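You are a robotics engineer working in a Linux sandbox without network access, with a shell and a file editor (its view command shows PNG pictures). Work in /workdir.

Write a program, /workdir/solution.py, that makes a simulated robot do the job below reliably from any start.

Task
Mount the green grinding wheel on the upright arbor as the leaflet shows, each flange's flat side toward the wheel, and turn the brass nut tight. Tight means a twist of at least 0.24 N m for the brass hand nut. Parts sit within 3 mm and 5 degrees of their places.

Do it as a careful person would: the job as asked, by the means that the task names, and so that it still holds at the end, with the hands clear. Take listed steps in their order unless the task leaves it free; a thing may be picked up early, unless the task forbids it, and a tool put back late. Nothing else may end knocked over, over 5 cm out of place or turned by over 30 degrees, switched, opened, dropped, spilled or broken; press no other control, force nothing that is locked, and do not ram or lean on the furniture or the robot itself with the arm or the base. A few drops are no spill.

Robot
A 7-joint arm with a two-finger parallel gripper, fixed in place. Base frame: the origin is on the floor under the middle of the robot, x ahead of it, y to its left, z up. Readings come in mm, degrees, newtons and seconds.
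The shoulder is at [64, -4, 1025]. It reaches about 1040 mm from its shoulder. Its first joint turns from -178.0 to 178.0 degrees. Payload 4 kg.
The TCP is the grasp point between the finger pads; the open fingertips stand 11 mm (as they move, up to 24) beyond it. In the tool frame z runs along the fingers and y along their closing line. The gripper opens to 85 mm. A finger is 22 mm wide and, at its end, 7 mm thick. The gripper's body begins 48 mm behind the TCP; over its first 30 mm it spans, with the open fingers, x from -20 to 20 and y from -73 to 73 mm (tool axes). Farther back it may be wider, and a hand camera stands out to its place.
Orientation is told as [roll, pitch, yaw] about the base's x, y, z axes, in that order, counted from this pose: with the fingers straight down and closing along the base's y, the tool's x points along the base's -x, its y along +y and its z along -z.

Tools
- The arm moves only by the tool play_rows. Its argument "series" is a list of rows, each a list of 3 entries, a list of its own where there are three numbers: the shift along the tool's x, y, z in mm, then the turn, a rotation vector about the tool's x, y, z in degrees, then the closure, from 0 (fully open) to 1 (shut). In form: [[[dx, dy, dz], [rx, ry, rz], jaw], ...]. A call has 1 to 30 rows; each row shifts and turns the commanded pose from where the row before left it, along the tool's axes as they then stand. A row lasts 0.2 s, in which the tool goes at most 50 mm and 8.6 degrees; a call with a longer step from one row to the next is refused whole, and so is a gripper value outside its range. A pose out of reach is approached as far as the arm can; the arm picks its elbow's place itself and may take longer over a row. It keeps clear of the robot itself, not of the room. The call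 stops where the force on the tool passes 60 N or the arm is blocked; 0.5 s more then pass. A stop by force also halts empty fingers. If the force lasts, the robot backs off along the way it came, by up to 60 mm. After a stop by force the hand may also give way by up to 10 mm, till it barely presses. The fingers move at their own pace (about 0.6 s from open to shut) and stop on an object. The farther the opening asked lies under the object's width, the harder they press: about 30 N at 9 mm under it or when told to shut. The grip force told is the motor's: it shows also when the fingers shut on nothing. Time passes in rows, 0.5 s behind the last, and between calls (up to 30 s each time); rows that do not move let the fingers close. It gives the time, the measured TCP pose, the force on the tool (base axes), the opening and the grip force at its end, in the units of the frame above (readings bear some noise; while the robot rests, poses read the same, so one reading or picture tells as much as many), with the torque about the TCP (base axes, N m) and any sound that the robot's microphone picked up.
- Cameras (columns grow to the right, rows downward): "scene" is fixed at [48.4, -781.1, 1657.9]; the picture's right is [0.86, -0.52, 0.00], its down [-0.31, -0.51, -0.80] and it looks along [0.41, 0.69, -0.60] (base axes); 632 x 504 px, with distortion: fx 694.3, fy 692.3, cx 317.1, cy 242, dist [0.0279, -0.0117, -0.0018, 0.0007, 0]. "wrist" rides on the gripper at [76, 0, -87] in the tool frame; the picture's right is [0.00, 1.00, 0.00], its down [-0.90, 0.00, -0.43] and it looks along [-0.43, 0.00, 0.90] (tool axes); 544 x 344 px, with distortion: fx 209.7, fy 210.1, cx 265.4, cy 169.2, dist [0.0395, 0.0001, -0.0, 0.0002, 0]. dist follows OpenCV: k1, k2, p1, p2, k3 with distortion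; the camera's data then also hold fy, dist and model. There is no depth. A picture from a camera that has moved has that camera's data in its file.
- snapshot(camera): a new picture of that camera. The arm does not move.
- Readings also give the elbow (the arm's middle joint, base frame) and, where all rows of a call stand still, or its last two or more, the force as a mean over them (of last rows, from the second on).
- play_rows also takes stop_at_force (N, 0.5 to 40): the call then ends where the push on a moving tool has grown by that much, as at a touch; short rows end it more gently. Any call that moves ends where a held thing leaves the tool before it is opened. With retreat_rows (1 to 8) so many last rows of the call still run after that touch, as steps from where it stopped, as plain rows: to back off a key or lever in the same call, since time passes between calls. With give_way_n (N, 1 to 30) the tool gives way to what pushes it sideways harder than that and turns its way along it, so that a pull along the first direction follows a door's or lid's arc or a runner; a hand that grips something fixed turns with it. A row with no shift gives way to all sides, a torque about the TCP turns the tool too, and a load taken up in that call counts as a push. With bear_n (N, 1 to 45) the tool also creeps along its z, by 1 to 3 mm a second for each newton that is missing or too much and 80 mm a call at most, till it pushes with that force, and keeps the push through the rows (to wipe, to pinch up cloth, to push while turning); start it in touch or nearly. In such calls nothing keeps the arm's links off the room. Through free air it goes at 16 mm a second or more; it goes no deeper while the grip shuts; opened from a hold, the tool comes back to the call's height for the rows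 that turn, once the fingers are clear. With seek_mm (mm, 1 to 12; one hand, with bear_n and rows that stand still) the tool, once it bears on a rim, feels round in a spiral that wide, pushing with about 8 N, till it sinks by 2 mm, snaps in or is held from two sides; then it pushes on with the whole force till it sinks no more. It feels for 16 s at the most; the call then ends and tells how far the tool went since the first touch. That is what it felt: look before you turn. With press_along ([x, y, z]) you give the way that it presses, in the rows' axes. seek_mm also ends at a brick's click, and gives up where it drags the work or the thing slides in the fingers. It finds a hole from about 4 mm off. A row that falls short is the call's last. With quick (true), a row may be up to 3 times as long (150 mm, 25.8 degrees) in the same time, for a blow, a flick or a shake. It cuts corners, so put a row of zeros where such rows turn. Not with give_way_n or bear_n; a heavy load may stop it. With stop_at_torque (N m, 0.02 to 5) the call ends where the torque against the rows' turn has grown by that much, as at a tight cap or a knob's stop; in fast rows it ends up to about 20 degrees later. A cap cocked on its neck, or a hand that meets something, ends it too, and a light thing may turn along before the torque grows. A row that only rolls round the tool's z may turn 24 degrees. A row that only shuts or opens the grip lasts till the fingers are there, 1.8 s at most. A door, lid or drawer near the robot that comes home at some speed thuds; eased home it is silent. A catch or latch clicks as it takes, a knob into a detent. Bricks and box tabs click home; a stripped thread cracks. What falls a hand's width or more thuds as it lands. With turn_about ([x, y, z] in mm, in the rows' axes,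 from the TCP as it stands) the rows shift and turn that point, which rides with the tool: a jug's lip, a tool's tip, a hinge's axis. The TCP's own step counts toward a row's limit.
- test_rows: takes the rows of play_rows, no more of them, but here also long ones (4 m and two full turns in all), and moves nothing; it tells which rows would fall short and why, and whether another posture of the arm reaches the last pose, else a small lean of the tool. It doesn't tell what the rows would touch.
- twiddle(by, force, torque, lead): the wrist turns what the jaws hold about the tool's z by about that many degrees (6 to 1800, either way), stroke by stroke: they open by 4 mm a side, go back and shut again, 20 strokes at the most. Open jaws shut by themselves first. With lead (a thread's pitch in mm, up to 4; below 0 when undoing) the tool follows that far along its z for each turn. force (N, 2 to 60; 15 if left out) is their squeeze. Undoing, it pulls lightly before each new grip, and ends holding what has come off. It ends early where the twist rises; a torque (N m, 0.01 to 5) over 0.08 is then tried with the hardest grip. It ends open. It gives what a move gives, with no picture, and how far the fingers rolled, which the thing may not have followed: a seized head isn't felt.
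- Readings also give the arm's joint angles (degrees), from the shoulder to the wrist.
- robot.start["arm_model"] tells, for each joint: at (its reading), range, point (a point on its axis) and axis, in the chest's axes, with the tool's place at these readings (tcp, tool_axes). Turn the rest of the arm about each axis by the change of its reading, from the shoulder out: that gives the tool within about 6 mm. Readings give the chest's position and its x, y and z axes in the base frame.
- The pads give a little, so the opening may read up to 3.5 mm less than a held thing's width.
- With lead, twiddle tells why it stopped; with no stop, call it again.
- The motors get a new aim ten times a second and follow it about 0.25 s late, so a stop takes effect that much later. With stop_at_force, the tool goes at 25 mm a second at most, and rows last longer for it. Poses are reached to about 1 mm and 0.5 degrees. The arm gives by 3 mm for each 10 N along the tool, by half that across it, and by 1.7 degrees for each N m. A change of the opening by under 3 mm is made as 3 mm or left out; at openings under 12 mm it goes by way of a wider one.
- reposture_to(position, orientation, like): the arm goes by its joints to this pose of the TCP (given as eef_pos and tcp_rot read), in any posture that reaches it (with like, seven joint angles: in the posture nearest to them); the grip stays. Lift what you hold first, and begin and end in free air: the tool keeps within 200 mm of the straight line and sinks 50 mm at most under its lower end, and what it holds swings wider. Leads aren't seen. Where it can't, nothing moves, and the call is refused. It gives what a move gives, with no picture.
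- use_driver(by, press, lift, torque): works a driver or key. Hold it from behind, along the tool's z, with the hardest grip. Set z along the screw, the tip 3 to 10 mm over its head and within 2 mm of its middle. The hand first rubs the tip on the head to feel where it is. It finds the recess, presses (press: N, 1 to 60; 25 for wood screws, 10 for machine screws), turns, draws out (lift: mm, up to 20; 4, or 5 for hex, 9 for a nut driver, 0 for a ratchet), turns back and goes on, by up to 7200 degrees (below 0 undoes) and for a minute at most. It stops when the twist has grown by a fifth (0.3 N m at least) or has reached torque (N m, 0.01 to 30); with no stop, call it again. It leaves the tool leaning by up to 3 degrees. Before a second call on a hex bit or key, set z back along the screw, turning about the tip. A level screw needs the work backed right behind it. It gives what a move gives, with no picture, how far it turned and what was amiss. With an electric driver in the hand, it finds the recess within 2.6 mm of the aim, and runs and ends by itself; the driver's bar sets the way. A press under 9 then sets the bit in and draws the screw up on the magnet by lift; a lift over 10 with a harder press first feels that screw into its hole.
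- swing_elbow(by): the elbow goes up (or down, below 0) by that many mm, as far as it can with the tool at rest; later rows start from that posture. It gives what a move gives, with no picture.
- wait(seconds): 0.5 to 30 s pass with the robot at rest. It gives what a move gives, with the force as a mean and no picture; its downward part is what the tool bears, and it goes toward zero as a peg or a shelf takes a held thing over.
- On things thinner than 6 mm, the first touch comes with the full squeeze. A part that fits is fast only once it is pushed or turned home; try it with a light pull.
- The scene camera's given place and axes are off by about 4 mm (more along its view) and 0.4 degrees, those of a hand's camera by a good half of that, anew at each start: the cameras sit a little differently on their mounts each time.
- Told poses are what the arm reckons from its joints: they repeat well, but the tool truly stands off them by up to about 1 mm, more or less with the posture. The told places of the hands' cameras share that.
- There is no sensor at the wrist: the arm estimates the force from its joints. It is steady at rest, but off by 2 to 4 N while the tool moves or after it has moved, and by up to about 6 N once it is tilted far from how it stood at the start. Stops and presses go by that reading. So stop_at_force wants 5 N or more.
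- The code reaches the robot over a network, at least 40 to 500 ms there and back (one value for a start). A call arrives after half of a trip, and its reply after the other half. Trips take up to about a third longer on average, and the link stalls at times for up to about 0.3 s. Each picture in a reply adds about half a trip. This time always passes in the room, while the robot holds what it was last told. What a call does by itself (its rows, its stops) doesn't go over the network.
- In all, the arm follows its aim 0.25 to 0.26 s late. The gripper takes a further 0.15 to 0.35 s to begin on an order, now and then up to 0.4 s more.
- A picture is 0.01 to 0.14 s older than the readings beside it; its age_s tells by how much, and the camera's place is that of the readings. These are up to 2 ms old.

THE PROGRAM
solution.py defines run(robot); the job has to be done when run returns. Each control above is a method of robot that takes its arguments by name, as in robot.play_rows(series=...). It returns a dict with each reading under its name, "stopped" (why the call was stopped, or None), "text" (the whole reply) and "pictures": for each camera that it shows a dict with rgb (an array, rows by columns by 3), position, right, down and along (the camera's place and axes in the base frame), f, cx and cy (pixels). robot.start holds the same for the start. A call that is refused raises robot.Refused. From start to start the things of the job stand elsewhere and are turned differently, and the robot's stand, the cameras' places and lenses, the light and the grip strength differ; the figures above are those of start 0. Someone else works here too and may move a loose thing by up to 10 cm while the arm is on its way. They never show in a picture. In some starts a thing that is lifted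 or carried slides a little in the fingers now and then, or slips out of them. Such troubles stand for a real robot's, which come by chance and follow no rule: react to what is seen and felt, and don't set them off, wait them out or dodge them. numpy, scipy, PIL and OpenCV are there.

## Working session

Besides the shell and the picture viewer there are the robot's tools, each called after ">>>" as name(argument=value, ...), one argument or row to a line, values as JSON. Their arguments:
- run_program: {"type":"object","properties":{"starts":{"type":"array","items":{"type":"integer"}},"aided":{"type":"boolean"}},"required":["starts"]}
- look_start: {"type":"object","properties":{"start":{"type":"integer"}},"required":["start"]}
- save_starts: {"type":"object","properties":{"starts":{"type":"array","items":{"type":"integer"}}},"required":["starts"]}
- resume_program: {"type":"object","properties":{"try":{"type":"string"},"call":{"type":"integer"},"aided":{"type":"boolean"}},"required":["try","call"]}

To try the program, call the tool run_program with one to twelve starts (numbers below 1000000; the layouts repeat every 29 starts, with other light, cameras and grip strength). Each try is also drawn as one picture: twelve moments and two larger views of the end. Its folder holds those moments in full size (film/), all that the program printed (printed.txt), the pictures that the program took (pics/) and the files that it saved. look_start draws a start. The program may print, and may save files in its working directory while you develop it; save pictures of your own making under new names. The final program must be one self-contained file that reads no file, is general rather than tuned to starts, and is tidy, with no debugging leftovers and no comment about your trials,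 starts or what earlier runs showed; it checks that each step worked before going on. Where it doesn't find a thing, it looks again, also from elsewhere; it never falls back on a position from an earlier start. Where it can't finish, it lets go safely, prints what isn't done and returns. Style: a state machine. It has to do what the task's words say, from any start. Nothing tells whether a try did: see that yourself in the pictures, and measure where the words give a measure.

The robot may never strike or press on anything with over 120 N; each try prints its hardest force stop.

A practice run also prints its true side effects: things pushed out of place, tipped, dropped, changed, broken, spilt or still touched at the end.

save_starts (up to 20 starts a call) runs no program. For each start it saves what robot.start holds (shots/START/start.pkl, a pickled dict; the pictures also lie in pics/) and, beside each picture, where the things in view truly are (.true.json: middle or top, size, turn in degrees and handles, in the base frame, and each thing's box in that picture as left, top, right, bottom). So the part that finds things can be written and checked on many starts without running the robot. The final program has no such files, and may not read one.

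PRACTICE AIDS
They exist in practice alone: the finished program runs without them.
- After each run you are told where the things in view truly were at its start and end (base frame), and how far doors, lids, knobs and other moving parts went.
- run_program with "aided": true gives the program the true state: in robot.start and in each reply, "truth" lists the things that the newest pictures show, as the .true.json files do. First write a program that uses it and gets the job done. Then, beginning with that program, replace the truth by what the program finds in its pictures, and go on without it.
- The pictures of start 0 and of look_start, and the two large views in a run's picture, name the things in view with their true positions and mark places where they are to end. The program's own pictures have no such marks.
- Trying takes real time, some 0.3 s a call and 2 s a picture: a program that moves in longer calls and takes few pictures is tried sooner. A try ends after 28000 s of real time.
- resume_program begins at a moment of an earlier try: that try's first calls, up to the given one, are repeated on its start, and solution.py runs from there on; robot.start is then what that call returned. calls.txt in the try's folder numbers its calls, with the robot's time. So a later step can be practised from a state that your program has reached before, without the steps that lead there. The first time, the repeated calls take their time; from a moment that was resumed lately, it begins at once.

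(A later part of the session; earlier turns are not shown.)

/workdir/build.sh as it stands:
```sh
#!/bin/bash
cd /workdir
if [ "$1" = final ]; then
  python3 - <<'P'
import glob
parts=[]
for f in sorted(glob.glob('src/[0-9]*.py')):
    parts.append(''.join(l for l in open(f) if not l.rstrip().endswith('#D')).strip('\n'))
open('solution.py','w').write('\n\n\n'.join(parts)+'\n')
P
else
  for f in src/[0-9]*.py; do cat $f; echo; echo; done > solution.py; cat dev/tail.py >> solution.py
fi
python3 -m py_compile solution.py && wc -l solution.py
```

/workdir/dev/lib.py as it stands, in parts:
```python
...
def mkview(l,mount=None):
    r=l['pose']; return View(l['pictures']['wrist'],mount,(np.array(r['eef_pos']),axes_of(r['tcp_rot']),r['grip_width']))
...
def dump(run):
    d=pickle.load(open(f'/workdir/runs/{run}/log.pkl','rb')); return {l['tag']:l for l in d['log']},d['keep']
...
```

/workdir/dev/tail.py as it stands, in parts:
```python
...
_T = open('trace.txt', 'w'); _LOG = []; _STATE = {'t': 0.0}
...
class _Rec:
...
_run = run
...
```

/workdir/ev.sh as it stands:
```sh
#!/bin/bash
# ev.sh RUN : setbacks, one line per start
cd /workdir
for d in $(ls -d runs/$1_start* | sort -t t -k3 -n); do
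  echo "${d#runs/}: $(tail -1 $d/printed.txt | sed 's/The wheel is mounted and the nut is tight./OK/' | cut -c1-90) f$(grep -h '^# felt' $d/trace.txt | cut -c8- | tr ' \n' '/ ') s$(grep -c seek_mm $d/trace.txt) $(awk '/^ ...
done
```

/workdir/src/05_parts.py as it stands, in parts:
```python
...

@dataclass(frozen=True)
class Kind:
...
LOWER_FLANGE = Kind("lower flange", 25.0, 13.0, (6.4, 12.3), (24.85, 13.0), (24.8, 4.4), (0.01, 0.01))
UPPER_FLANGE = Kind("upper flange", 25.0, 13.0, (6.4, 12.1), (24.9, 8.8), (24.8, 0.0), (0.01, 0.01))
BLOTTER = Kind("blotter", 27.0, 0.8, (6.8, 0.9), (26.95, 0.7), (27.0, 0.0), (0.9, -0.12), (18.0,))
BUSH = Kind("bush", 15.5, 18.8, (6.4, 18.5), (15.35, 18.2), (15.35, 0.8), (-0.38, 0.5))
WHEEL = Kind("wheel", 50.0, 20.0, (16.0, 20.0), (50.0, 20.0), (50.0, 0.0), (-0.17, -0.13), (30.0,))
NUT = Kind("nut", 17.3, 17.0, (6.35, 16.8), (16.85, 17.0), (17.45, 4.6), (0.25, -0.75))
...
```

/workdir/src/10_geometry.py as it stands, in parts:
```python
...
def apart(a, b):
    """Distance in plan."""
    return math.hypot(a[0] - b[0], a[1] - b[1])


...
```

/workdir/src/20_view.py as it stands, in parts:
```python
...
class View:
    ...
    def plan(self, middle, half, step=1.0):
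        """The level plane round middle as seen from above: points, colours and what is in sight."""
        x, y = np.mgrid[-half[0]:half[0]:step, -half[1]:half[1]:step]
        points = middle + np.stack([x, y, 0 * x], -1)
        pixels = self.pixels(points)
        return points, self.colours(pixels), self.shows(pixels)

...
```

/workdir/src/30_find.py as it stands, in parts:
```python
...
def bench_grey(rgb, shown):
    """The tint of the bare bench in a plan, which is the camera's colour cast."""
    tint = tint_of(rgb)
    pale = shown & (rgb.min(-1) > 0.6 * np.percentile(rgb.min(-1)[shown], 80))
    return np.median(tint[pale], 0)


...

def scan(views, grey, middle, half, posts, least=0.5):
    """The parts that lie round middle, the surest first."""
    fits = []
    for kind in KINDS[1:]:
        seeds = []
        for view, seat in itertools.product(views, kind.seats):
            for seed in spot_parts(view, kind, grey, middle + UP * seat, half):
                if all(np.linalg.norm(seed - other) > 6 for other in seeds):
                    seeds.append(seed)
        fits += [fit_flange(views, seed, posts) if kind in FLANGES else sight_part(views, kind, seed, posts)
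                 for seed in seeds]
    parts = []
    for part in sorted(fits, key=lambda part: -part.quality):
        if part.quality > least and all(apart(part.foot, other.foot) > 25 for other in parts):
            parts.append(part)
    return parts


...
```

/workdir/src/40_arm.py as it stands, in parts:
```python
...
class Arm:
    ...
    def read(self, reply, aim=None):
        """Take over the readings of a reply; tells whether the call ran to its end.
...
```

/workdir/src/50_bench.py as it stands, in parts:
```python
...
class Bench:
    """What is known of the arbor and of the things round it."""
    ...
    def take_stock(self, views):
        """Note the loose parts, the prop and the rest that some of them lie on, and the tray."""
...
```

>>> run_program(
  starts=[9,11,12,16,18,20,21,22,23,25,26,28],
  aided=true,
)

```text
start 9: the program crashed; ended at 85 s after 36 calls; force stops 0; side effects: ar flange low is still touched; picture: runs/017_start9/film.png
truly, at the start (base frame, mm): wheel flange middle [635.0, 428.0, 746.0], turned -107.0 degrees; paper blotter middle [457.0, 331.0, 758.0], turned -82.0 degrees; reducing bush middle [668.0, 10.0, 749.0], turned 137.0 degrees; green grinding wheel middle [613.0, 110.0, 780.0], turned -103.0 degrees; paper blotter middle [469.0, 242.0, 758.0], turned -82.0 degrees; wheel flange middle [462.0, 478.0, 747.0], turned 102.0 degrees; brass hand nut middle [492.0, 119.0, 748.0], turned -40.0 degrees; orange scrap tray middle [570.0, -125.0, 755.0], turned 0.0 degrees; clamp plate middle [475.0, -275.0, 744.0], turned -90.0 degrees; round wooden prop middle [613.0, 110.0, 755.0], turned -103.0 degrees
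truly, at the end (base frame, mm): wheel flange middle [636.0, 229.0, 876.0], turned -118.0 degrees; paper blotter middle [457.0, 331.0, 758.0], turned -82.0 degrees; reducing bush middle [668.0, 10.0, 749.0], turned 137.0 degrees; green grinding wheel middle [613.0, 110.0, 780.0], turned -103.0 degrees; paper blotter middle [469.0, 242.0, 758.0], turned -82.0 degrees; wheel flange middle [462.0, 478.0, 747.0], turned 102.0 degrees; brass hand nut middle [492.0, 119.0, 748.0], turned -40.0 degrees; round wooden prop middle [613.0, 110.0, 755.0], turned -103.0 degrees; blotter rest middle [463.0, 286.0, 751.0], turned -82.0 degrees; arbor leaflet middle [885.0, 312.0, 873.0], turned -83.0 degrees; orange scrap tray middle [570.0, -125.0, 755.0], turned 0.0 degrees
Traceback (most recent call last):
  File "solution.py", line 1361, in run
    try: _run(_Rec(robot))
         ~~~~^^^^^^^^^^^^^
  File "solution.py", line 1316, in run
    Job(robot).run()
    ~~~~~~~~~~~~~~^^
  File "solution.py", line 947, in run
    state = state()
  File "solution.py", line 1137, in align
    if not self.see_held(view):
           ~~~~~~~~~~~~~^^^^^^
  File "solution.py", line 1106, in see_held
    part = fit_held(view, self.in_hand(), arm.axes, bench.spindle()[1:2])
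  File "solution.py", line 579, in fit_held
    in_place = fit(np.zeros(5), [1.0, 1.0, 1.0 if sideways_grip else 0.4, 0.6, 0.12], (3, 2, 1.5))
  File "solution.py", line 577, in fit
    return fit_outline([view], outline, guess, spread, reaches, posts)
  File "solution.py", line 305, in fit_outline
    points, tangents, seen = curves(value, view)
                             ~~~~~~^^^^^^^^^^^^^
  File "solution.py", line 298, in curves
    return [np.concatenate(column) for column in zip(*outline(value, view))]
                                                      ~~~~~~~^^^^^^^^^^^^^
  File "solution.py", line 574, in outline
    return part_outline(view, replace(kind, **swollen), *pose(value))
  File "solution.py", line 411, in part_outline
    hole = circle(*kind.hole, 60 if kind in FLANGES else 36, True)
                                    ^^^^^^^^^^^^^^^
  File "<string>", line 18, in __eq__
ValueError: The truth value of an array with more than one element is ambiguous. Use a.any() or a.all()

start 11: the program crashed; ended at 74 s after 35 calls; force stops 0; side effects: ar flange low is still touched; picture: runs/017_start11/film.png
truly, at the start (base frame, mm): wheel flange middle [684.0, 332.0, 746.0], turned -61.0 degrees; paper blotter middle [562.0, 222.0, 758.0], turned -87.0 degrees; reducing bush middle [752.0, -49.0, 749.0], turned 172.0 degrees; green grinding wheel middle [641.0, 1.0, 780.0], turned -87.0 degrees; paper blotter middle [568.0, 132.0, 758.0], turned -87.0 degrees; wheel flange middle [643.0, 424.0, 747.0], turned 146.0 degrees; brass hand nut middle [657.0, 131.0, 748.0], turned 124.0 degrees; blotter rest middle [565.0, 177.0, 751.0], turned -87.0 degrees
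truly, at the end (base frame, mm): wheel flange middle [736.0, 130.0, 875.0], turned -79.0 degrees; paper blotter middle [562.0, 222.0, 758.0], turned -87.0 degrees; reducing bush middle [752.0, -49.0, 749.0], turned 172.0 degrees; green grinding wheel middle [641.0, 1.0, 780.0], turned -87.0 degrees; paper blotter middle [568.0, 132.0, 758.0], turned -87.0 degrees; wheel flange middle [643.0, 424.0, 747.0], turned 146.0 degrees; brass hand nut middle [657.0, 131.0, 748.0], turned 124.0 degrees; round wooden prop middle [641.0, 1.0, 755.0], turned -87.0 degrees; blotter rest middle [565.0, 177.0, 751.0], turned -87.0 degrees; arbor leaflet middle [996.0, 77.0, 873.0], turned -110.0 degrees; orange scrap tray middle [670.0, -225.0, 755.0], turned 0.0 degrees
Traceback (most recent call last):
  File "solution.py", line 1361, in run
    try: _run(_Rec(robot))
         ~~~~^^^^^^^^^^^^^
  File "solution.py", line 1316, in run
    Job(robot).run()
    ~~~~~~~~~~~~~~^^
  File "solution.py", line 947, in run
    state = state()
  File "solution.py", line 1137, in align
    if not self.see_held(view):
           ~~~~~~~~~~~~~^^^^^^
  File "solution.py", line 1106, in see_held
    part = fit_held(view, self.in_hand(), arm.axes, bench.spindle()[1:2])
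  File "solution.py", line 579, in fit_held
    in_place = fit(np.zeros(5), [1.0, 1.0, 1.0 if sideways_grip else 0.4, 0.6, 0.12], (3, 2, 1.5))
  File "solution.py", line 577, in fit
    return fit_outline([view], outline, guess, spread, reaches, posts)
  File "solution.py", line 305, in fit_outline
    points, tangents, seen = curves(value, view)
                             ~~~~~~^^^^^^^^^^^^^
  File "solution.py", line 298, in curves
    return [np.concatenate(column) for column in zip(*outline(value, view))]
                                                      ~~~~~~~^^^^^^^^^^^^^
  File "solution.py", line 574, in outline
    return part_outline(view, replace(kind, **swollen), *pose(value))
  File "solution.py", line 411, in part_outline
    hole = circle(*kind.hole, 60 if kind in FLANGES else 36, True)
                                    ^^^^^^^^^^^^^^^
  File "<string>", line 18, in __eq__
ValueError: The truth value of an array with more than one element is ambiguous. Use a.any() or a.all()

start 12: the program crashed; ended at 117 s after 51 calls; force stops 0; side effects: ar flange low is still touched; picture: runs/017_start12/film.png
truly, at the start (base frame, mm): wheel flange middle [618.0, 363.0, 746.0], turned -103.0 degrees; paper blotter middle [575.0, 198.0, 758.0], turned -105.0 degrees; reducing bush middle [687.0, -33.0, 749.0], turned 60.0 degrees; green grinding wheel middle [577.0, -20.0, 780.0], turned -78.0 degrees; paper blotter middle [552.0, 111.0, 758.0], turned -105.0 degrees; wheel flange middle [661.0, 282.0, 747.0], turned -108.0 degrees; brass hand nut middle [780.0, 24.0, 748.0], turned -66.0 degrees; blotter rest middle [563.0, 154.0, 751.0], turned -105.0 degrees
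truly, at the end (base frame, mm): wheel flange middle [734.0, 129.0, 878.0], turned 152.0 degrees; paper blotter middle [575.0, 198.0, 758.0], turned -105.0 degrees; reducing bush middle [687.0, -33.0, 749.0], turned 60.0 degrees; green grinding wheel middle [577.0, -20.0, 780.0], turned -78.0 degrees; paper blotter middle [552.0, 111.0, 758.0], turned -105.0 degrees; wheel flange middle [661.0, 282.0, 747.0], turned -108.0 degrees; brass hand nut middle [780.0, 24.0, 748.0], turned -66.0 degrees; blotter rest middle [563.0, 154.0, 751.0], turned -105.0 degrees; round wooden prop middle [577.0, -20.0, 755.0], turned -78.0 degrees; arbor leaflet middle [1003.0, 85.0, 873.0], turned -77.0 degrees; orange scrap tray middle [670.0, -225.0, 755.0], turned 0.0 degrees
Traceback (most recent call last):
  File "solution.py", line 1361, in run
    try: _run(_Rec(robot))
         ~~~~^^^^^^^^^^^^^
  File "solution.py", line 1316, in run
    Job(robot).run()
    ~~~~~~~~~~~~~~^^
  File "solution.py", line 947, in run
    state = state()
  File "solution.py", line 1137, in align
    if not self.see_held(view):
           ~~~~~~~~~~~~~^^^^^^
  File "solution.py", line 1106, in see_held
    part = fit_held(view, self.in_hand(), arm.axes, bench.spindle()[1:2])
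  File "solution.py", line 579, in fit_held
    in_place = fit(np.zeros(5), [1.0, 1.0, 1.0 if sideways_grip else 0.4, 0.6, 0.12], (3, 2, 1.5))
  File "solution.py", line 577, in fit
    return fit_outline([view], outline, guess, spread, reaches, posts)
  File "solution.py", line 305, in fit_outline
    points, tangents, seen = curves(value, view)
                             ~~~~~~^^^^^^^^^^^^^
  File "solution.py", line 298, in curves
    return [np.concatenate(column) for column in zip(*outline(value, view))]
                                                      ~~~~~~~^^^^^^^^^^^^^
  File "solution.py", line 574, in outline
    return part_outline(view, replace(kind, **swollen), *pose(value))
  File "solution.py", line 411, in part_outline
    hole = circle(*kind.hole, 60 if kind in FLANGES else 36, True)
                                    ^^^^^^^^^^^^^^^
  File "<string>", line 18, in __eq__
ValueError: The truth value of an array with more than one element is ambiguous. Use a.any() or a.all()

start 16: the program crashed; ended at 97 s after 36 calls; force stops 0; side effects: ar flange low is still touched; picture: runs/017_start16/film.png
truly, at the start (base frame, mm): wheel flange middle [594.0, 448.0, 746.0], turned -77.0 degrees; paper blotter middle [524.0, 325.0, 758.0], turned -84.0 degrees; reducing bush middle [546.0, -68.0, 749.0], turned 126.0 degrees; green grinding wheel middle [567.0, 29.0, 780.0], turned -88.0 degrees; paper blotter middle [533.0, 235.0, 758.0], turned -84.0 degrees; wheel flange middle [680.0, 318.0, 747.0], turned -130.0 degrees; brass hand nut middle [470.0, 113.0, 748.0], turned -3.0 degrees; clamp plate middle [525.0, -325.0, 744.0], turned -90.0 degrees; orange scrap tray middle [620.0, -175.0, 755.0], turned 0.0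 degrees; round wooden prop middle [567.0, 29.0, 755.0], turned -88.0 degrees
truly, at the end (base frame, mm): wheel flange middle [687.0, 181.0, 877.0], turned -106.0 degrees; paper blotter middle [524.0, 325.0, 758.0], turned -84.0 degrees; reducing bush middle [546.0, -68.0, 749.0], turned 126.0 degrees; green grinding wheel middle [567.0, 29.0, 780.0], turned -88.0 degrees; paper blotter middle [533.0, 235.0, 758.0], turned -84.0 degrees; wheel flange middle [680.0, 318.0, 747.0], turned -130.0 degrees; brass hand nut middle [470.0, 113.0, 748.0], turned -3.0 degrees; arbor leaflet middle [857.0, 200.0, 873.0], turned -96.0 degrees; round wooden prop middle [567.0, 29.0, 755.0], turned -88.0 degrees; blotter rest middle [528.0, 280.0, 751.0], turned -84.0 degrees; orange scrap tray middle [620.0, -175.0, 755.0], turned 0.0 degrees
Traceback (most recent call last):
  File "solution.py", line 1361, in run
    try: _run(_Rec(robot))
         ~~~~^^^^^^^^^^^^^
  File "solution.py", line 1316, in run
    Job(robot).run()
    ~~~~~~~~~~~~~~^^
  File "solution.py", line 947, in run
    state = state()
  File "solution.py", line 1137, in align
    if not self.see_held(view):
           ~~~~~~~~~~~~~^^^^^^
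  File "solution.py", line 1106, in see_held
    part = fit_held(view, self.in_hand(), arm.axes, bench.spindle()[1:2])
  File "solution.py", line 579, in fit_held
    in_place = fit(np.zeros(5), [1.0, 1.0, 1.0 if sideways_grip else 0.4, 0.6, 0.12], (3, 2, 1.5))
  File "solution.py", line 577, in fit
    return fit_outline([view], outline, guess, spread, reaches, posts)
  File "solution.py", line 305, in fit_outline
    points, tangents, seen = curves(value, view)
                             ~~~~~~^^^^^^^^^^^^^
  File "solution.py", line 298, in curves
    return [np.concatenate(column) for column in zip(*outline(value, view))]
                                                      ~~~~~~~^^^^^^^^^^^^^
  File "solution.py", line 574, in outline
    return part_outline(view, replace(kind, **swollen), *pose(value))
  File "solution.py", line 411, in part_outline
    hole = circle(*kind.hole, 60 if kind in FLANGES else 36, True)
                                    ^^^^^^^^^^^^^^^
  File "<string>", line 18, in __eq__
ValueError: The truth value of an array with more than one element is ambiguous. Use a.any() or a.all()

start 18: the program crashed; ended at 75 s after 35 calls; force stops 0; side effects: ar flange low is still touched; picture: runs/017_start18/film.png
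truly, at the start (base frame, mm): wheel flange middle [520.0, 454.0, 746.0], turned -77.0 degrees; paper blotter middle [607.0, 324.0, 758.0], turned -103.0 degrees; reducing bush middle [610.0, 146.0, 749.0], turned 159.0 degrees; green grinding wheel middle [596.0, 2.0, 780.0], turned -95.0 degrees; paper blotter middle [586.0, 236.0, 758.0], turned -103.0 degrees; wheel flange middle [676.0, 435.0, 747.0], turned -130.0 degrees; brass hand nut middle [694.0, 74.0, 748.0], turned 169.0 degrees; blotter rest middle [596.0, 280.0, 751.0], turned -103.0 degrees
truly, at the end (base frame, mm): wheel flange middle [686.0, 230.0, 879.0], turned -111.0 degrees; paper blotter middle [607.0, 324.0, 758.0], turned -103.0 degrees; reducing bush middle [610.0, 146.0, 749.0], turned 159.0 degrees; green grinding wheel middle [596.0, 2.0, 780.0], turned -95.0 degrees; paper blotter middle [586.0, 236.0, 758.0], turned -103.0 degrees; wheel flange middle [676.0, 435.0, 747.0], turned -130.0 degrees; brass hand nut middle [694.0, 74.0, 748.0], turned 169.0 degrees; blotter rest middle [596.0, 280.0, 751.0], turned -103.0 degrees; arbor leaflet middle [912.0, 220.0, 873.0], turned -89.0 degrees; round wooden prop middle [596.0, 2.0, 755.0], turned -95.0 degrees; orange scrap tray middle [620.0, -125.0, 755.0], turned 0.0 degrees
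Traceback (most recent call last):
  File "solution.py", line 1361, in run
    try: _run(_Rec(robot))
         ~~~~^^^^^^^^^^^^^
  File "solution.py", line 1316, in run
    Job(robot).run()
    ~~~~~~~~~~~~~~^^
  File "solution.py", line 947, in run
    state = state()
  File "solution.py", line 1137, in align
    if not self.see_held(view):
           ~~~~~~~~~~~~~^^^^^^
  File "solution.py", line 1106, in see_held
    part = fit_held(view, self.in_hand(), arm.axes, bench.spindle()[1:2])
  File "solution.py", line 579, in fit_held
    in_place = fit(np.zeros(5), [1.0, 1.0, 1.0 if sideways_grip else 0.4, 0.6, 0.12], (3, 2, 1.5))
  File "solution.py", line 577, in fit
    return fit_outline([view], outline, guess, spread, reaches, posts)
  File "solution.py", line 305, in fit_outline
    points, tangents, seen = curves(value, view)
                             ~~~~~~^^^^^^^^^^^^^
  File "solution.py", line 298, in curves
    return [np.concatenate(column) for column in zip(*outline(value, view))]
                                                      ~~~~~~~^^^^^^^^^^^^^
  File "solution.py", line 574, in outline
    return part_outline(view, replace(kind, **swollen), *pose(value))
  File "solution.py", line 411, in part_outline
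    hole = circle(*kind.hole, 60 if kind in FLANGES else 36, True)
                                    ^^^^^^^^^^^^^^^
  File "<string>", line 18, in __eq__
ValueError: The truth value of an array with more than one element is ambiguous. Use a.any() or a.all()

start 20: the program crashed; ended at 83 s after 36 calls; force stops 0; side effects: ar flange low is still touched; picture: runs/017_start20/film.png
truly, at the start (base frame, mm): wheel flange middle [694.0, 349.0, 746.0], turned -77.0 degrees; paper blotter middle [577.0, 300.0, 758.0], turned -106.0 degrees; reducing bush middle [567.0, -25.0, 749.0], turned -116.0 degrees; green grinding wheel middle [688.0, -61.0, 780.0], turned -115.0 degrees; paper blotter middle [551.0, 214.0, 758.0], turned -106.0 degrees; wheel flange middle [745.0, 271.0, 747.0], turned 74.0 degrees; brass hand nut middle [508.0, -132.0, 748.0], turned 96.0 degrees; blotter rest middle [564.0, 257.0, 751.0], turned -106.0 degrees
truly, at the end (base frame, mm): wheel flange middle [685.0, 131.0, 876.0], turned 143.0 degrees; paper blotter middle [577.0, 300.0, 758.0], turned -106.0 degrees; reducing bush middle [567.0, -25.0, 749.0], turned -116.0 degrees; green grinding wheel middle [688.0, -61.0, 780.0], turned -115.0 degrees; paper blotter middle [551.0, 214.0, 758.0], turned -106.0 degrees; wheel flange middle [745.0, 271.0, 747.0], turned 74.0 degrees; brass hand nut middle [508.0, -132.0, 748.0], turned 96.0 degrees; blotter rest middle [564.0, 257.0, 751.0], turned -106.0 degrees; round wooden prop middle [688.0, -61.0, 755.0], turned -115.0 degrees; arbor leaflet middle [950.0, 83.0, 873.0], turned -101.0 degrees; orange scrap tray middle [620.0, -225.0, 755.0], turned 0.0 degrees
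Traceback (most recent call last):
  File "solution.py", line 1361, in run
    try: _run(_Rec(robot))
         ~~~~^^^^^^^^^^^^^
  File "solution.py", line 1316, in run
    Job(robot).run()
    ~~~~~~~~~~~~~~^^
  File "solution.py", line 947, in run
    state = state()
  File "solution.py", line 1137, in align
    if not self.see_held(view):
           ~~~~~~~~~~~~~^^^^^^
  File "solution.py", line 1106, in see_held
    part = fit_held(view, self.in_hand(), arm.axes, bench.spindle()[1:2])
  File "solution.py", line 579, in fit_held
    in_place = fit(np.zeros(5), [1.0, 1.0, 1.0 if sideways_grip else 0.4, 0.6, 0.12], (3, 2, 1.5))
  File "solution.py", line 577, in fit
    return fit_outline([view], outline, guess, spread, reaches, posts)
  File "solution.py", line 305, in fit_outline
    points, tangents, seen = curves(value, view)
                             ~~~~~~^^^^^^^^^^^^^
  File "solution.py", line 298, in curves
    return [np.concatenate(column) for column in zip(*outline(value, view))]
                                                      ~~~~~~~^^^^^^^^^^^^^
  File "solution.py", line 574, in outline
    return part_outline(view, replace(kind, **swollen), *pose(value))
  File "solution.py", line 411, in part_outline
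    hole = circle(*kind.hole, 60 if kind in FLANGES else 36, True)
                                    ^^^^^^^^^^^^^^^
  File "<string>", line 18, in __eq__
ValueError: The truth value of an array with more than one element is ambiguous. Use a.any() or a.all()

start 21: the program crashed; ended at 153 s after 51 calls; force stops 0; side effects: ar flange low is still touched; picture: runs/017_start21/film.png
truly, at the start (base frame, mm): wheel flange middle [635.0, 480.0, 746.0], turned -101.0 degrees; paper blotter middle [496.0, 323.0, 758.0], turned -94.0 degrees; reducing bush middle [611.0, -17.0, 749.0], turned 97.0 degrees; green grinding wheel middle [544.0, 7.0, 780.0], turned -83.0 degrees; paper blotter middle [490.0, 233.0, 758.0], turned -94.0 degrees; wheel flange middle [598.0, 329.0, 747.0], turned 70.0 degrees; brass hand nut middle [646.0, 103.0, 748.0], turned 36.0 degrees; round wooden prop middle [544.0, 7.0, 755.0], turned -83.0 degrees; orange scrap tray middle [570.0, -125.0, 755.0], turned 0.0 degrees; clamp plate middle [475.0, -275.0, 744.0], turned -90.0 degrees
truly, at the end (base frame, mm): wheel flange middle [635.0, 230.0, 876.0], turned 158.0 degrees; paper blotter middle [496.0, 323.0, 758.0], turned -94.0 degrees; reducing bush middle [611.0, -17.0, 749.0], turned 97.0 degrees; green grinding wheel middle [544.0, 7.0, 780.0], turned -83.0 degrees; paper blotter middle [490.0, 233.0, 758.0], turned -94.0 degrees; wheel flange middle [598.0, 329.0, 747.0], turned 70.0 degrees; brass hand nut middle [646.0, 103.0, 748.0], turned 36.0 degrees; blotter rest middle [493.0, 278.0, 751.0], turned -94.0 degrees; arbor leaflet middle [873.0, 297.0, 873.0], turned -70.0 degrees; round wooden prop middle [544.0, 7.0, 755.0], turned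 -83.0 degrees; orange scrap tray middle [570.0, -125.0, 755.0], turned 0.0 degrees
Traceback (most recent call last):
  File "solution.py", line 1361, in run
    try: _run(_Rec(robot))
         ~~~~^^^^^^^^^^^^^
  File "solution.py", line 1316, in run
    Job(robot).run()
    ~~~~~~~~~~~~~~^^
  File "solution.py", line 947, in run
    state = state()
  File "solution.py", line 1137, in align
    if not self.see_held(view):
           ~~~~~~~~~~~~~^^^^^^
  File "solution.py", line 1106, in see_held
    part = fit_held(view, self.in_hand(), arm.axes, bench.spindle()[1:2])
  File "solution.py", line 579, in fit_held
    in_place = fit(np.zeros(5), [1.0, 1.0, 1.0 if sideways_grip else 0.4, 0.6, 0.12], (3, 2, 1.5))
  File "solution.py", line 577, in fit
    return fit_outline([view], outline, guess, spread, reaches, posts)
  File "solution.py", line 305, in fit_outline
    points, tangents, seen = curves(value, view)
                             ~~~~~~^^^^^^^^^^^^^
  File "solution.py", line 298, in curves
    return [np.concatenate(column) for column in zip(*outline(value, view))]
                                                      ~~~~~~~^^^^^^^^^^^^^
  File "solution.py", line 574, in outline
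    return part_outline(view, replace(kind, **swollen), *pose(value))
  File "solution.py", line 411, in part_outline
    hole = circle(*kind.hole, 60 if kind in FLANGES else 36, True)
                                    ^^^^^^^^^^^^^^^
  File "<string>", line 18, in __eq__
ValueError: The truth value of an array with more than one element is ambiguous. Use a.any() or a.all()

start 22: the program crashed; ended at 72 s after 35 calls; force stops 0; side effects: ar flange low is still touched; picture: runs/017_start22/film.png
truly, at the start (base frame, mm): wheel flange middle [591.0, 435.0, 746.0], turned -100.0 degrees; paper blotter middle [457.0, 237.0, 758.0], turned -88.0 degrees; reducing bush middle [583.0, 289.0, 749.0], turned -126.0 degrees; green grinding wheel middle [543.0, 16.0, 780.0], turned -65.0 degrees; paper blotter middle [460.0, 147.0, 758.0], turned -88.0 degrees; wheel flange middle [612.0, 358.0, 747.0], turned -159.0 degrees; brass hand nut middle [526.0, 377.0, 748.0], turned 8.0 degrees
truly, at the end (base frame, mm): wheel flange middle [636.0, 180.0, 878.0], turned -129.0 degrees; paper blotter middle [457.0, 237.0, 758.0], turned -88.0 degrees; reducing bush middle [583.0, 289.0, 749.0], turned -126.0 degrees; green grinding wheel middle [543.0, 16.0, 780.0], turned -65.0 degrees; paper blotter middle [460.0, 147.0, 758.0], turned -88.0 degrees; wheel flange middle [612.0, 358.0, 747.0], turned -159.0 degrees; brass hand nut middle [526.0, 377.0, 748.0], turned 8.0 degrees; arbor leaflet middle [813.0, 196.0, 873.0], turned -79.0 degrees; blotter rest middle [459.0, 192.0, 751.0], turned -88.0 degrees; round wooden prop middle [543.0, 16.0, 755.0], turned -65.0 degrees; orange scrap tray middle [570.0, -175.0, 755.0], turned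 0.0 degrees
Traceback (most recent call last):
  File "solution.py", line 1361, in run
    try: _run(_Rec(robot))
         ~~~~^^^^^^^^^^^^^
  File "solution.py", line 1316, in run
    Job(robot).run()
    ~~~~~~~~~~~~~~^^
  File "solution.py", line 947, in run
    state = state()
  File "solution.py", line 1137, in align
    if not self.see_held(view):
           ~~~~~~~~~~~~~^^^^^^
  File "solution.py", line 1106, in see_held
    part = fit_held(view, self.in_hand(), arm.axes, bench.spindle()[1:2])
  File "solution.py", line 579, in fit_held
    in_place = fit(np.zeros(5), [1.0, 1.0, 1.0 if sideways_grip else 0.4, 0.6, 0.12], (3, 2, 1.5))
  File "solution.py", line 577, in fit
    return fit_outline([view], outline, guess, spread, reaches, posts)
  File "solution.py", line 305, in fit_outline
    points, tangents, seen = curves(value, view)
                             ~~~~~~^^^^^^^^^^^^^
  File "solution.py", line 298, in curves
    return [np.concatenate(column) for column in zip(*outline(value, view))]
                                                      ~~~~~~~^^^^^^^^^^^^^
  File "solution.py", line 574, in outline
    return part_outline(view, replace(kind, **swollen), *pose(value))
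  File "solution.py", line 411, in part_outline
    hole = circle(*kind.hole, 60 if kind in FLANGES else 36, True)
                                    ^^^^^^^^^^^^^^^
  File "<string>", line 18, in __eq__
ValueError: The truth value of an array with more than one element is ambiguous. Use a.any() or a.all()

start 23: the program crashed; ended at 72 s after 35 calls; force stops 0; side effects: ar flange low is still touched; picture: runs/017_start23/film.png
truly, at the start (base frame, mm): wheel flange middle [584.0, 250.0, 746.0], turned -94.0 degrees; paper blotter middle [538.0, 10.0, 758.0], turned -97.0 degrees; reducing bush middle [620.0, -68.0, 749.0], turned -162.0 degrees; green grinding wheel middle [680.0, -175.0, 780.0], turned -106.0 degrees; paper blotter middle [527.0, -79.0, 758.0], turned -97.0 degrees; wheel flange middle [748.0, 170.0, 747.0], turned 74.0 degrees; brass hand nut middle [541.0, -206.0, 748.0], turned 171.0 degrees; blotter rest middle [533.0, -34.0, 751.0], turned -97.0 degrees
truly, at the end (base frame, mm): wheel flange middle [686.0, 29.0, 877.0], turned -109.0 degrees; paper blotter middle [538.0, 10.0, 758.0], turned -97.0 degrees; reducing bush middle [620.0, -68.0, 749.0], turned -162.0 degrees; green grinding wheel middle [680.0, -175.0, 780.0], turned -106.0 degrees; paper blotter middle [527.0, -79.0, 758.0], turned -97.0 degrees; wheel flange middle [748.0, 170.0, 747.0], turned 74.0 degrees; brass hand nut middle [541.0, -206.0, 748.0], turned 171.0 degrees; blotter rest middle [533.0, -34.0, 751.0], turned -97.0 degrees; round wooden prop middle [680.0, -175.0, 755.0], turned -106.0 degrees; arbor leaflet middle [947.0, -33.0, 873.0], turned -91.0 degrees; orange scrap tray middle [620.0, -325.0, 755.0], turned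 0.0 degrees
Traceback (most recent call last):
  File "solution.py", line 1361, in run
    try: _run(_Rec(robot))
         ~~~~^^^^^^^^^^^^^
  File "solution.py", line 1316, in run
    Job(robot).run()
    ~~~~~~~~~~~~~~^^
  File "solution.py", line 947, in run
    state = state()
  File "solution.py", line 1137, in align
    if not self.see_held(view):
           ~~~~~~~~~~~~~^^^^^^
  File "solution.py", line 1106, in see_held
    part = fit_held(view, self.in_hand(), arm.axes, bench.spindle()[1:2])
  File "solution.py", line 579, in fit_held
    in_place = fit(np.zeros(5), [1.0, 1.0, 1.0 if sideways_grip else 0.4, 0.6, 0.12], (3, 2, 1.5))
  File "solution.py", line 577, in fit
    return fit_outline([view], outline, guess, spread, reaches, posts)
  File "solution.py", line 305, in fit_outline
    points, tangents, seen = curves(value, view)
                             ~~~~~~^^^^^^^^^^^^^
  File "solution.py", line 298, in curves
    return [np.concatenate(column) for column in zip(*outline(value, view))]
                                                      ~~~~~~~^^^^^^^^^^^^^
  File "solution.py", line 574, in outline
    return part_outline(view, replace(kind, **swollen), *pose(value))
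  File "solution.py", line 411, in part_outline
    hole = circle(*kind.hole, 60 if kind in FLANGES else 36, True)
                                    ^^^^^^^^^^^^^^^
  File "<string>", line 18, in __eq__
ValueError: The truth value of an array with more than one element is ambiguous. Use a.any() or a.all()

start 25: the program crashed; ended at 79 s after 35 calls; force stops 0; side effects: ar flange low is still touched; picture: runs/017_start25/film.png
truly, at the start (base frame, mm): wheel flange middle [500.0, 277.0, 746.0], turned -72.0 degrees; paper blotter middle [463.0, 97.0, 758.0], turned -97.0 degrees; reducing bush middle [651.0, 147.0, 749.0], turned -141.0 degrees; green grinding wheel middle [566.0, -181.0, 780.0], turned -56.0 degrees; paper blotter middle [452.0, 8.0, 758.0], turned -97.0 degrees; wheel flange middle [665.0, 230.0, 747.0], turned -78.0 degrees; brass hand nut middle [618.0, -59.0, 748.0], turned 42.0 degrees; blotter rest middle [457.0, 52.0, 751.0], turned -97.0 degrees
truly, at the end (base frame, mm): wheel flange middle [636.0, 30.0, 878.0], turned -94.0 degrees; paper blotter middle [463.0, 97.0, 758.0], turned -97.0 degrees; reducing bush middle [651.0, 147.0, 749.0], turned -141.0 degrees; green grinding wheel middle [566.0, -181.0, 780.0], turned -56.0 degrees; paper blotter middle [452.0, 8.0, 758.0], turned -97.0 degrees; wheel flange middle [665.0, 230.0, 747.0], turned -78.0 degrees; brass hand nut middle [618.0, -59.0, 748.0], turned 42.0 degrees; blotter rest middle [457.0, 52.0, 751.0], turned -97.0 degrees; round wooden prop middle [566.0, -181.0, 755.0], turned -56.0 degrees; arbor leaflet middle [902.0, -5.0, 873.0], turned -74.0 degrees; orange scrap tray middle [570.0, -325.0, 755.0], turned 0.0 degrees
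Traceback (most recent call last):
  File "solution.py", line 1361, in run
    try: _run(_Rec(robot))
         ~~~~^^^^^^^^^^^^^
  File "solution.py", line 1316, in run
    Job(robot).run()
    ~~~~~~~~~~~~~~^^
  File "solution.py", line 947, in run
    state = state()
  File "solution.py", line 1137, in align
    if not self.see_held(view):
           ~~~~~~~~~~~~~^^^^^^
  File "solution.py", line 1106, in see_held
    part = fit_held(view, self.in_hand(), arm.axes, bench.spindle()[1:2])
  File "solution.py", line 579, in fit_held
    in_place = fit(np.zeros(5), [1.0, 1.0, 1.0 if sideways_grip else 0.4, 0.6, 0.12], (3, 2, 1.5))
  File "solution.py", line 577, in fit
    return fit_outline([view], outline, guess, spread, reaches, posts)
  File "solution.py", line 305, in fit_outline
    points, tangents, seen = curves(value, view)
                             ~~~~~~^^^^^^^^^^^^^
  File "solution.py", line 298, in curves
    return [np.concatenate(column) for column in zip(*outline(value, view))]
                                                      ~~~~~~~^^^^^^^^^^^^^
  File "solution.py", line 574, in outline
    return part_outline(view, replace(kind, **swollen), *pose(value))
  File "solution.py", line 411, in part_outline
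    hole = circle(*kind.hole, 60 if kind in FLANGES else 36, True)
                                    ^^^^^^^^^^^^^^^
  File "<string>", line 18, in __eq__
ValueError: The truth value of an array with more than one element is ambiguous. Use a.any() or a.all()

start 26: the program crashed; ended at 81 s after 35 calls; force stops 0; side effects: ar flange low is still touched; picture: runs/017_start26/film.png
truly, at the start (base frame, mm): 
truly, at the end (base frame, mm): wheel flange middle [584.0, 129.0, 879.0], turned -138.0 degrees; paper blotter middle [419.0, 182.0, 758.0], turned -65.0 degrees; reducing bush middle [498.0, 275.0, 749.0], turned 68.0 degrees; green grinding wheel middle [581.0, -35.0, 780.0], turned -65.0 degrees; paper blotter middle [457.0, 100.0, 758.0], turned -65.0 degrees; wheel flange middle [541.0, 409.0, 747.0], turned 109.0 degrees; brass hand nut middle [463.0, -29.0, 748.0], turned -167.0 degrees; blotter rest middle [438.0, 141.0, 751.0], turned -65.0 degrees; round wooden prop middle [581.0, -35.0, 755.0], turned -65.0 degrees; arbor leaflet middle [815.0, 86.0, 873.0], turned -99.0 degrees; orange scrap tray middle [520.0, -225.0, 755.0], turned 0.0 degrees
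Traceback (most recent call last):
  File "solution.py", line 1361, in run
    try: _run(_Rec(robot))
         ~~~~^^^^^^^^^^^^^
  File "solution.py", line 1316, in run
    Job(robot).run()
    ~~~~~~~~~~~~~~^^
  File "solution.py", line 947, in run
    state = state()
  File "solution.py", line 1137, in align
    if not self.see_held(view):
           ~~~~~~~~~~~~~^^^^^^
  File "solution.py", line 1106, in see_held
    part = fit_held(view, self.in_hand(), arm.axes, bench.spindle()[1:2])
  File "solution.py", line 579, in fit_held
    in_place = fit(np.zeros(5), [1.0, 1.0, 1.0 if sideways_grip else 0.4, 0.6, 0.12], (3, 2, 1.5))
  File "solution.py", line 577, in fit
    return fit_outline([view], outline, guess, spread, reaches, posts)
  File "solution.py", line 305, in fit_outline
    points, tangents, seen = curves(value, view)
                             ~~~~~~^^^^^^^^^^^^^
  File "solution.py", line 298, in curves
    return [np.concatenate(column) for column in zip(*outline(value, view))]
                                                      ~~~~~~~^^^^^^^^^^^^^
  File "solution.py", line 574, in outline
    return part_outline(view, replace(kind, **swollen), *pose(value))
  File "solution.py", line 411, in part_outline
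    hole = circle(*kind.hole, 60 if kind in FLANGES else 36, True)
                                    ^^^^^^^^^^^^^^^
  File "<string>", line 18, in __eq__
ValueError: The truth value of an array with more than one element is ambiguous. Use a.any() or a.all()

start 28: the program crashed; ended at 77 s after 36 calls; force stops 0; side effects: ar flange low is still touched; picture: runs/017_start28/film.png
truly, at the start (base frame, mm): wheel flange middle [540.0, 359.0, 746.0], turned -112.0 degrees; paper blotter middle [510.0, 273.0, 758.0], turned -93.0 degrees; reducing bush middle [425.0, 214.0, 749.0], turned -117.0 degrees; green grinding wheel middle [538.0, 27.0, 780.0], turned -108.0 degrees; paper blotter middle [506.0, 183.0, 758.0], turned -93.0 degrees; wheel flange middle [497.0, 442.0, 747.0], turned 156.0 degrees; brass hand nut middle [692.0, 325.0, 748.0], turned 106.0 degrees; blotter rest middle [508.0, 228.0, 751.0], turned -93.0 degrees; round wooden prop middle [538.0, 27.0, 755.0], turned -108.0 degrees
truly, at the end (base frame, mm): wheel flange middle [636.0, 180.0, 878.0], turned -137.0 degrees; paper blotter middle [510.0, 273.0, 758.0], turned -93.0 degrees; reducing bush middle [425.0, 214.0, 749.0], turned -117.0 degrees; green grinding wheel middle [538.0, 27.0, 780.0], turned -108.0 degrees; paper blotter middle [506.0, 183.0, 758.0], turned -93.0 degrees; wheel flange middle [497.0, 442.0, 747.0], turned 156.0 degrees; brass hand nut middle [692.0, 325.0, 748.0], turned 106.0 degrees; blotter rest middle [508.0, 228.0, 751.0], turned -93.0 degrees; round wooden prop middle [538.0, 27.0, 755.0], turned -108.0 degrees; arbor leaflet middle [887.0, 106.0, 873.0], turned -92.0 degrees; orange scrap tray middle [570.0,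 -175.0, 755.0], turned 0.0 degrees
Traceback (most recent call last):
  File "solution.py", line 1361, in run
    try: _run(_Rec(robot))
         ~~~~^^^^^^^^^^^^^
  File "solution.py", line 1316, in run
    Job(robot).run()
    ~~~~~~~~~~~~~~^^
  File "solution.py", line 947, in run
    state = state()
  File "solution.py", line 1137, in align
    if not self.see_held(view):
           ~~~~~~~~~~~~~^^^^^^
  File "solution.py", line 1106, in see_held
    part = fit_held(view, self.in_hand(), arm.axes, bench.spindle()[1:2])
  File "solution.py", line 579, in fit_held
    in_place = fit(np.zeros(5), [1.0, 1.0, 1.0 if sideways_grip else 0.4, 0.6, 0.12], (3, 2, 1.5))
  File "solution.py", line 577, in fit
    return fit_outline([view], outline, guess, spread, reaches, posts)
  File "solution.py", line 305, in fit_outline
    points, tangents, seen = curves(value, view)
                             ~~~~~~^^^^^^^^^^^^^
  File "solution.py", line 298, in curves
    return [np.concatenate(column) for column in zip(*outline(value, view))]
                                                      ~~~~~~~^^^^^^^^^^^^^
  File "solution.py", line 574, in outline
    return part_outline(view, replace(kind, **swollen), *pose(value))
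  File "solution.py", line 411, in part_outline
    hole = circle(*kind.hole, 60 if kind in FLANGES else 36, True)
                                    ^^^^^^^^^^^^^^^
  File "<string>", line 18, in __eq__
ValueError: The truth value of an array with more than one element is ambiguous. Use a.any() or a.all()
```

```bash
cd /workdir && sed -i 's/@dataclass(frozen=True)/@dataclass(frozen=True, eq=False)/' src/05_parts.py && python3 - <<'P'
s=open('dev/tail.py').read()
s=s.replace('''    try: _run(_Rec(robot))
''','''    try: _run(_Rec(robot))
    except Exception as e:
        import traceback; _T.write(traceback.format_exc()); _T.flush(); print('CRASH', repr(e)[:80])
''')
open('dev/tail.py','w').write(s)
P
cat > dev/t_scan.py <<'E'
from lib import *
from multiprocessing import Pool
NAMES={'paper blotter':BLOTTER,'reducing bush':BUSH,'green grinding wheel':WHEEL,'brass hand nut':NUT}
def truths(snaps):
    T={}
    for l in snaps:
        for t in l.get('truth',[]):
            k=(LOWER_FLANGE if t['tilt']>90 else UPPER_FLANGE) if t['name']=='wheel flange' else NAMES.get(t['name'])
            if k: T[tuple(t['centre'])]=k
    return T
def one(run):
    S,K=dump(run); m,A,h=K['cal']; out=[]
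    keys=sorted(S); sets=[[k for k in keys if S[k]['state']=='measure_arbor'][:5]]
    sv=[k for k in keys if S[k]['state']=='survey']; sets+=[sv[i:i+5] for i in range(0,len(sv),5)]
    for ks in sets[:3]:
        V=[mkview(S[k],m) for k in ks]; t0=time.time()
        b=Bench(A,h,bench_grey(*V[2].plan(A-[60,0,0],(150,300),3.0)[1:])); b.take_stock(V)
        T={c:k for c,k in truths([S[k] for k in ks]).items() if apart(c,A)>20 and c[1]>A[1]-400}; s=f'{run} {ks[0]} {time.time()-t0:.0f}s:'; used=set()
        for c,k in T.items():
            p=next((p for p in b.loose if apart(p.foot,c)<10),None); used.add(p)
            s+=f' MISS {k.name}{c}' if p is None else f' {k.name[:2]}{"" if p.kind is k else "WRONG"} {p.quality:.2f}/{p.sightings}/{apart(p.foot,c):.0f}'
        for p in b.loose:
            if p not in used: s+=f' FALSE {p.kind.name}{(p.foot-A).round()} {p.quality:.2f}/{p.sightings}'
        out.append(s)
    return out
if __name__=='__main__':
    runs=[os.path.basename(d) for r in sys.argv[1:] for d in sorted(glob.glob(f'/workdir/runs/{r}_start*'))]
    with Pool(6) as P:
        for o in P.map(one,runs): print('\n'.join(o))
E
nproc; cd dev; OMP_NUM_THREADS=1 python3 t_scan.py 017; cd ..; ./ev.sh 017 | sed 's/ValueError.*a.all()//'
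```

```text
2
017_start11 4 56s: lo 0.92/5/1 bl 0.93/5/1 bu 0.90/5/1 wh 0.80/5/1 bl 0.96/5/0 up 0.89/5/1 nu 0.88/5/0
017_start12 5 54s: lo 0.89/5/2 bl 0.91/5/1 bu 0.91/5/1 wh 0.80/5/0 bl 0.95/5/1 up 0.91/5/2 nu 0.90/3/1
017_start12 33 56s: lo 0.89/5/2 bl 0.91/5/2 bu 0.91/5/1 wh 0.80/5/1 bl 0.96/5/1 up 0.89/5/2 nu 0.93/5/1
017_start16 5 60s: lo 0.81/5/1 bl 0.92/5/1 bu 0.83/5/0 wh 0.72/5/1 bl 0.96/5/1 up 0.84/4/1 nu 0.84/5/1
017_start18 4 61s: lo 0.87/5/2 bl 0.92/5/1 bu 0.90/5/1 wh 0.83/4/1 bl 0.96/5/2 up 0.89/5/2 nu 0.86/5/1
017_start20 5 64s: lo 0.89/5/2 bl 0.92/5/2 bu 0.93/5/2 wh 0.82/5/2 bl 0.96/5/1 up 0.93/4/1 nu 0.88/5/2
017_start21 5 61s: lo 0.83/5/1 bl 0.93/5/1 bu 0.88/5/1 wh 0.88/5/2 bl 0.96/5/1 up 0.88/5/1 nu 0.91/5/1
017_start21 33 58s: lo 0.77/4/1 bl 0.93/5/1 bu 0.89/5/1 wh 0.86/5/2 bl 0.96/5/1 up 0.85/5/1 nu 0.90/5/1
017_start22 4 57s: lo 0.88/5/3 bl 0.88/5/2 bu 0.94/5/2 wh 0.84/5/1 bl 0.96/5/2 up 0.94/5/2 nu 0.88/5/3
017_start23 4 57s: lo 0.88/5/1 bl 0.91/5/1 bu 0.91/5/1 wh 0.80/5/2 bl 0.95/5/2 up 0.90/4/1 nu 0.89/5/2
017_start25 4 56s: lo 0.79/5/1 bl 0.90/5/1 bu 0.86/5/1 wh 0.79/5/0 bl 0.96/5/1 up 0.88/5/1 nu 0.83/5/1
017_start26 4 52s: FALSE blotter[-128.  -30.   18.] 0.96/5 FALSE nut[-122. -159.   -0.] 0.95/5 FALSE upper flange[-44. 278.  -0.] 0.92/5 FALSE bush[-87. 145.  -0.] 0.92/5 FALSE blotter[-166.   52.   18.] 0.89/5 FALSE lower flange[-173.  211.    0.] 0.85/5 FALSE wheel[  -4. -164.   30.] 0.80/5 FALSE lower flange[-263.  102.    0.] 0.53/2
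017_start28 5 22s: lo 0.87/5/2 bl 0.91/5/2 bu 0.86/5/2 wh 0.76/5/3 bl 0.96/5/2 up 0.88/5/3 nu 0.81/4/2
017_start9 5 20s: lo 0.92/5/1 bl 0.89/5/1 bu 0.88/5/2 wh 0.79/5/2 bl 0.96/5/1 up 0.90/5/2 nu 0.91/5/2
017_start9: ValueError: The truth value of an array with more than one element is ambiguous. Use a.any f s0 
017_start11: ValueError: The truth value of an array with more than one element is ambiguous. Use a.any f s0 
017_start12: ValueError: The truth value of an array with more than one element is ambiguous. Use a.any f s0 [30 lower flange has been moved]
017_start16: ValueError: The truth value of an array with more than one element is ambiguous. Use a.any f s0 
017_start18: ValueError: The truth value of an array with more than one element is ambiguous. Use a.any f s0 
017_start20: ValueError: The truth value of an array with more than one element is ambiguous. Use a.any f s0 
017_start21: ValueError: The truth value of an array with more than one element is ambiguous. Use a.any f s0 [30 lower flange has been moved]
017_start22: ValueError: The truth value of an array with more than one element is ambiguous. Use a.any f s0 
017_start23: ValueError: The truth value of an array with more than one element is ambiguous. Use a.any f s0 
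017_start25: ValueError: The truth value of an array with more than one element is ambiguous. Use a.any f s0 
017_start26: ValueError: The truth value of an array with more than one element is ambiguous. Use a.any f s0 
017_start28: ValueError: The truth value of an array with more than one element is ambiguous. Use a.any f s0 
```

```bash
cd /workdir && sed -i 's/posts, least=0.5)/posts, least=0.55)/' src/30_find.py && ./build.sh
```

```text
1364 solution.py
```

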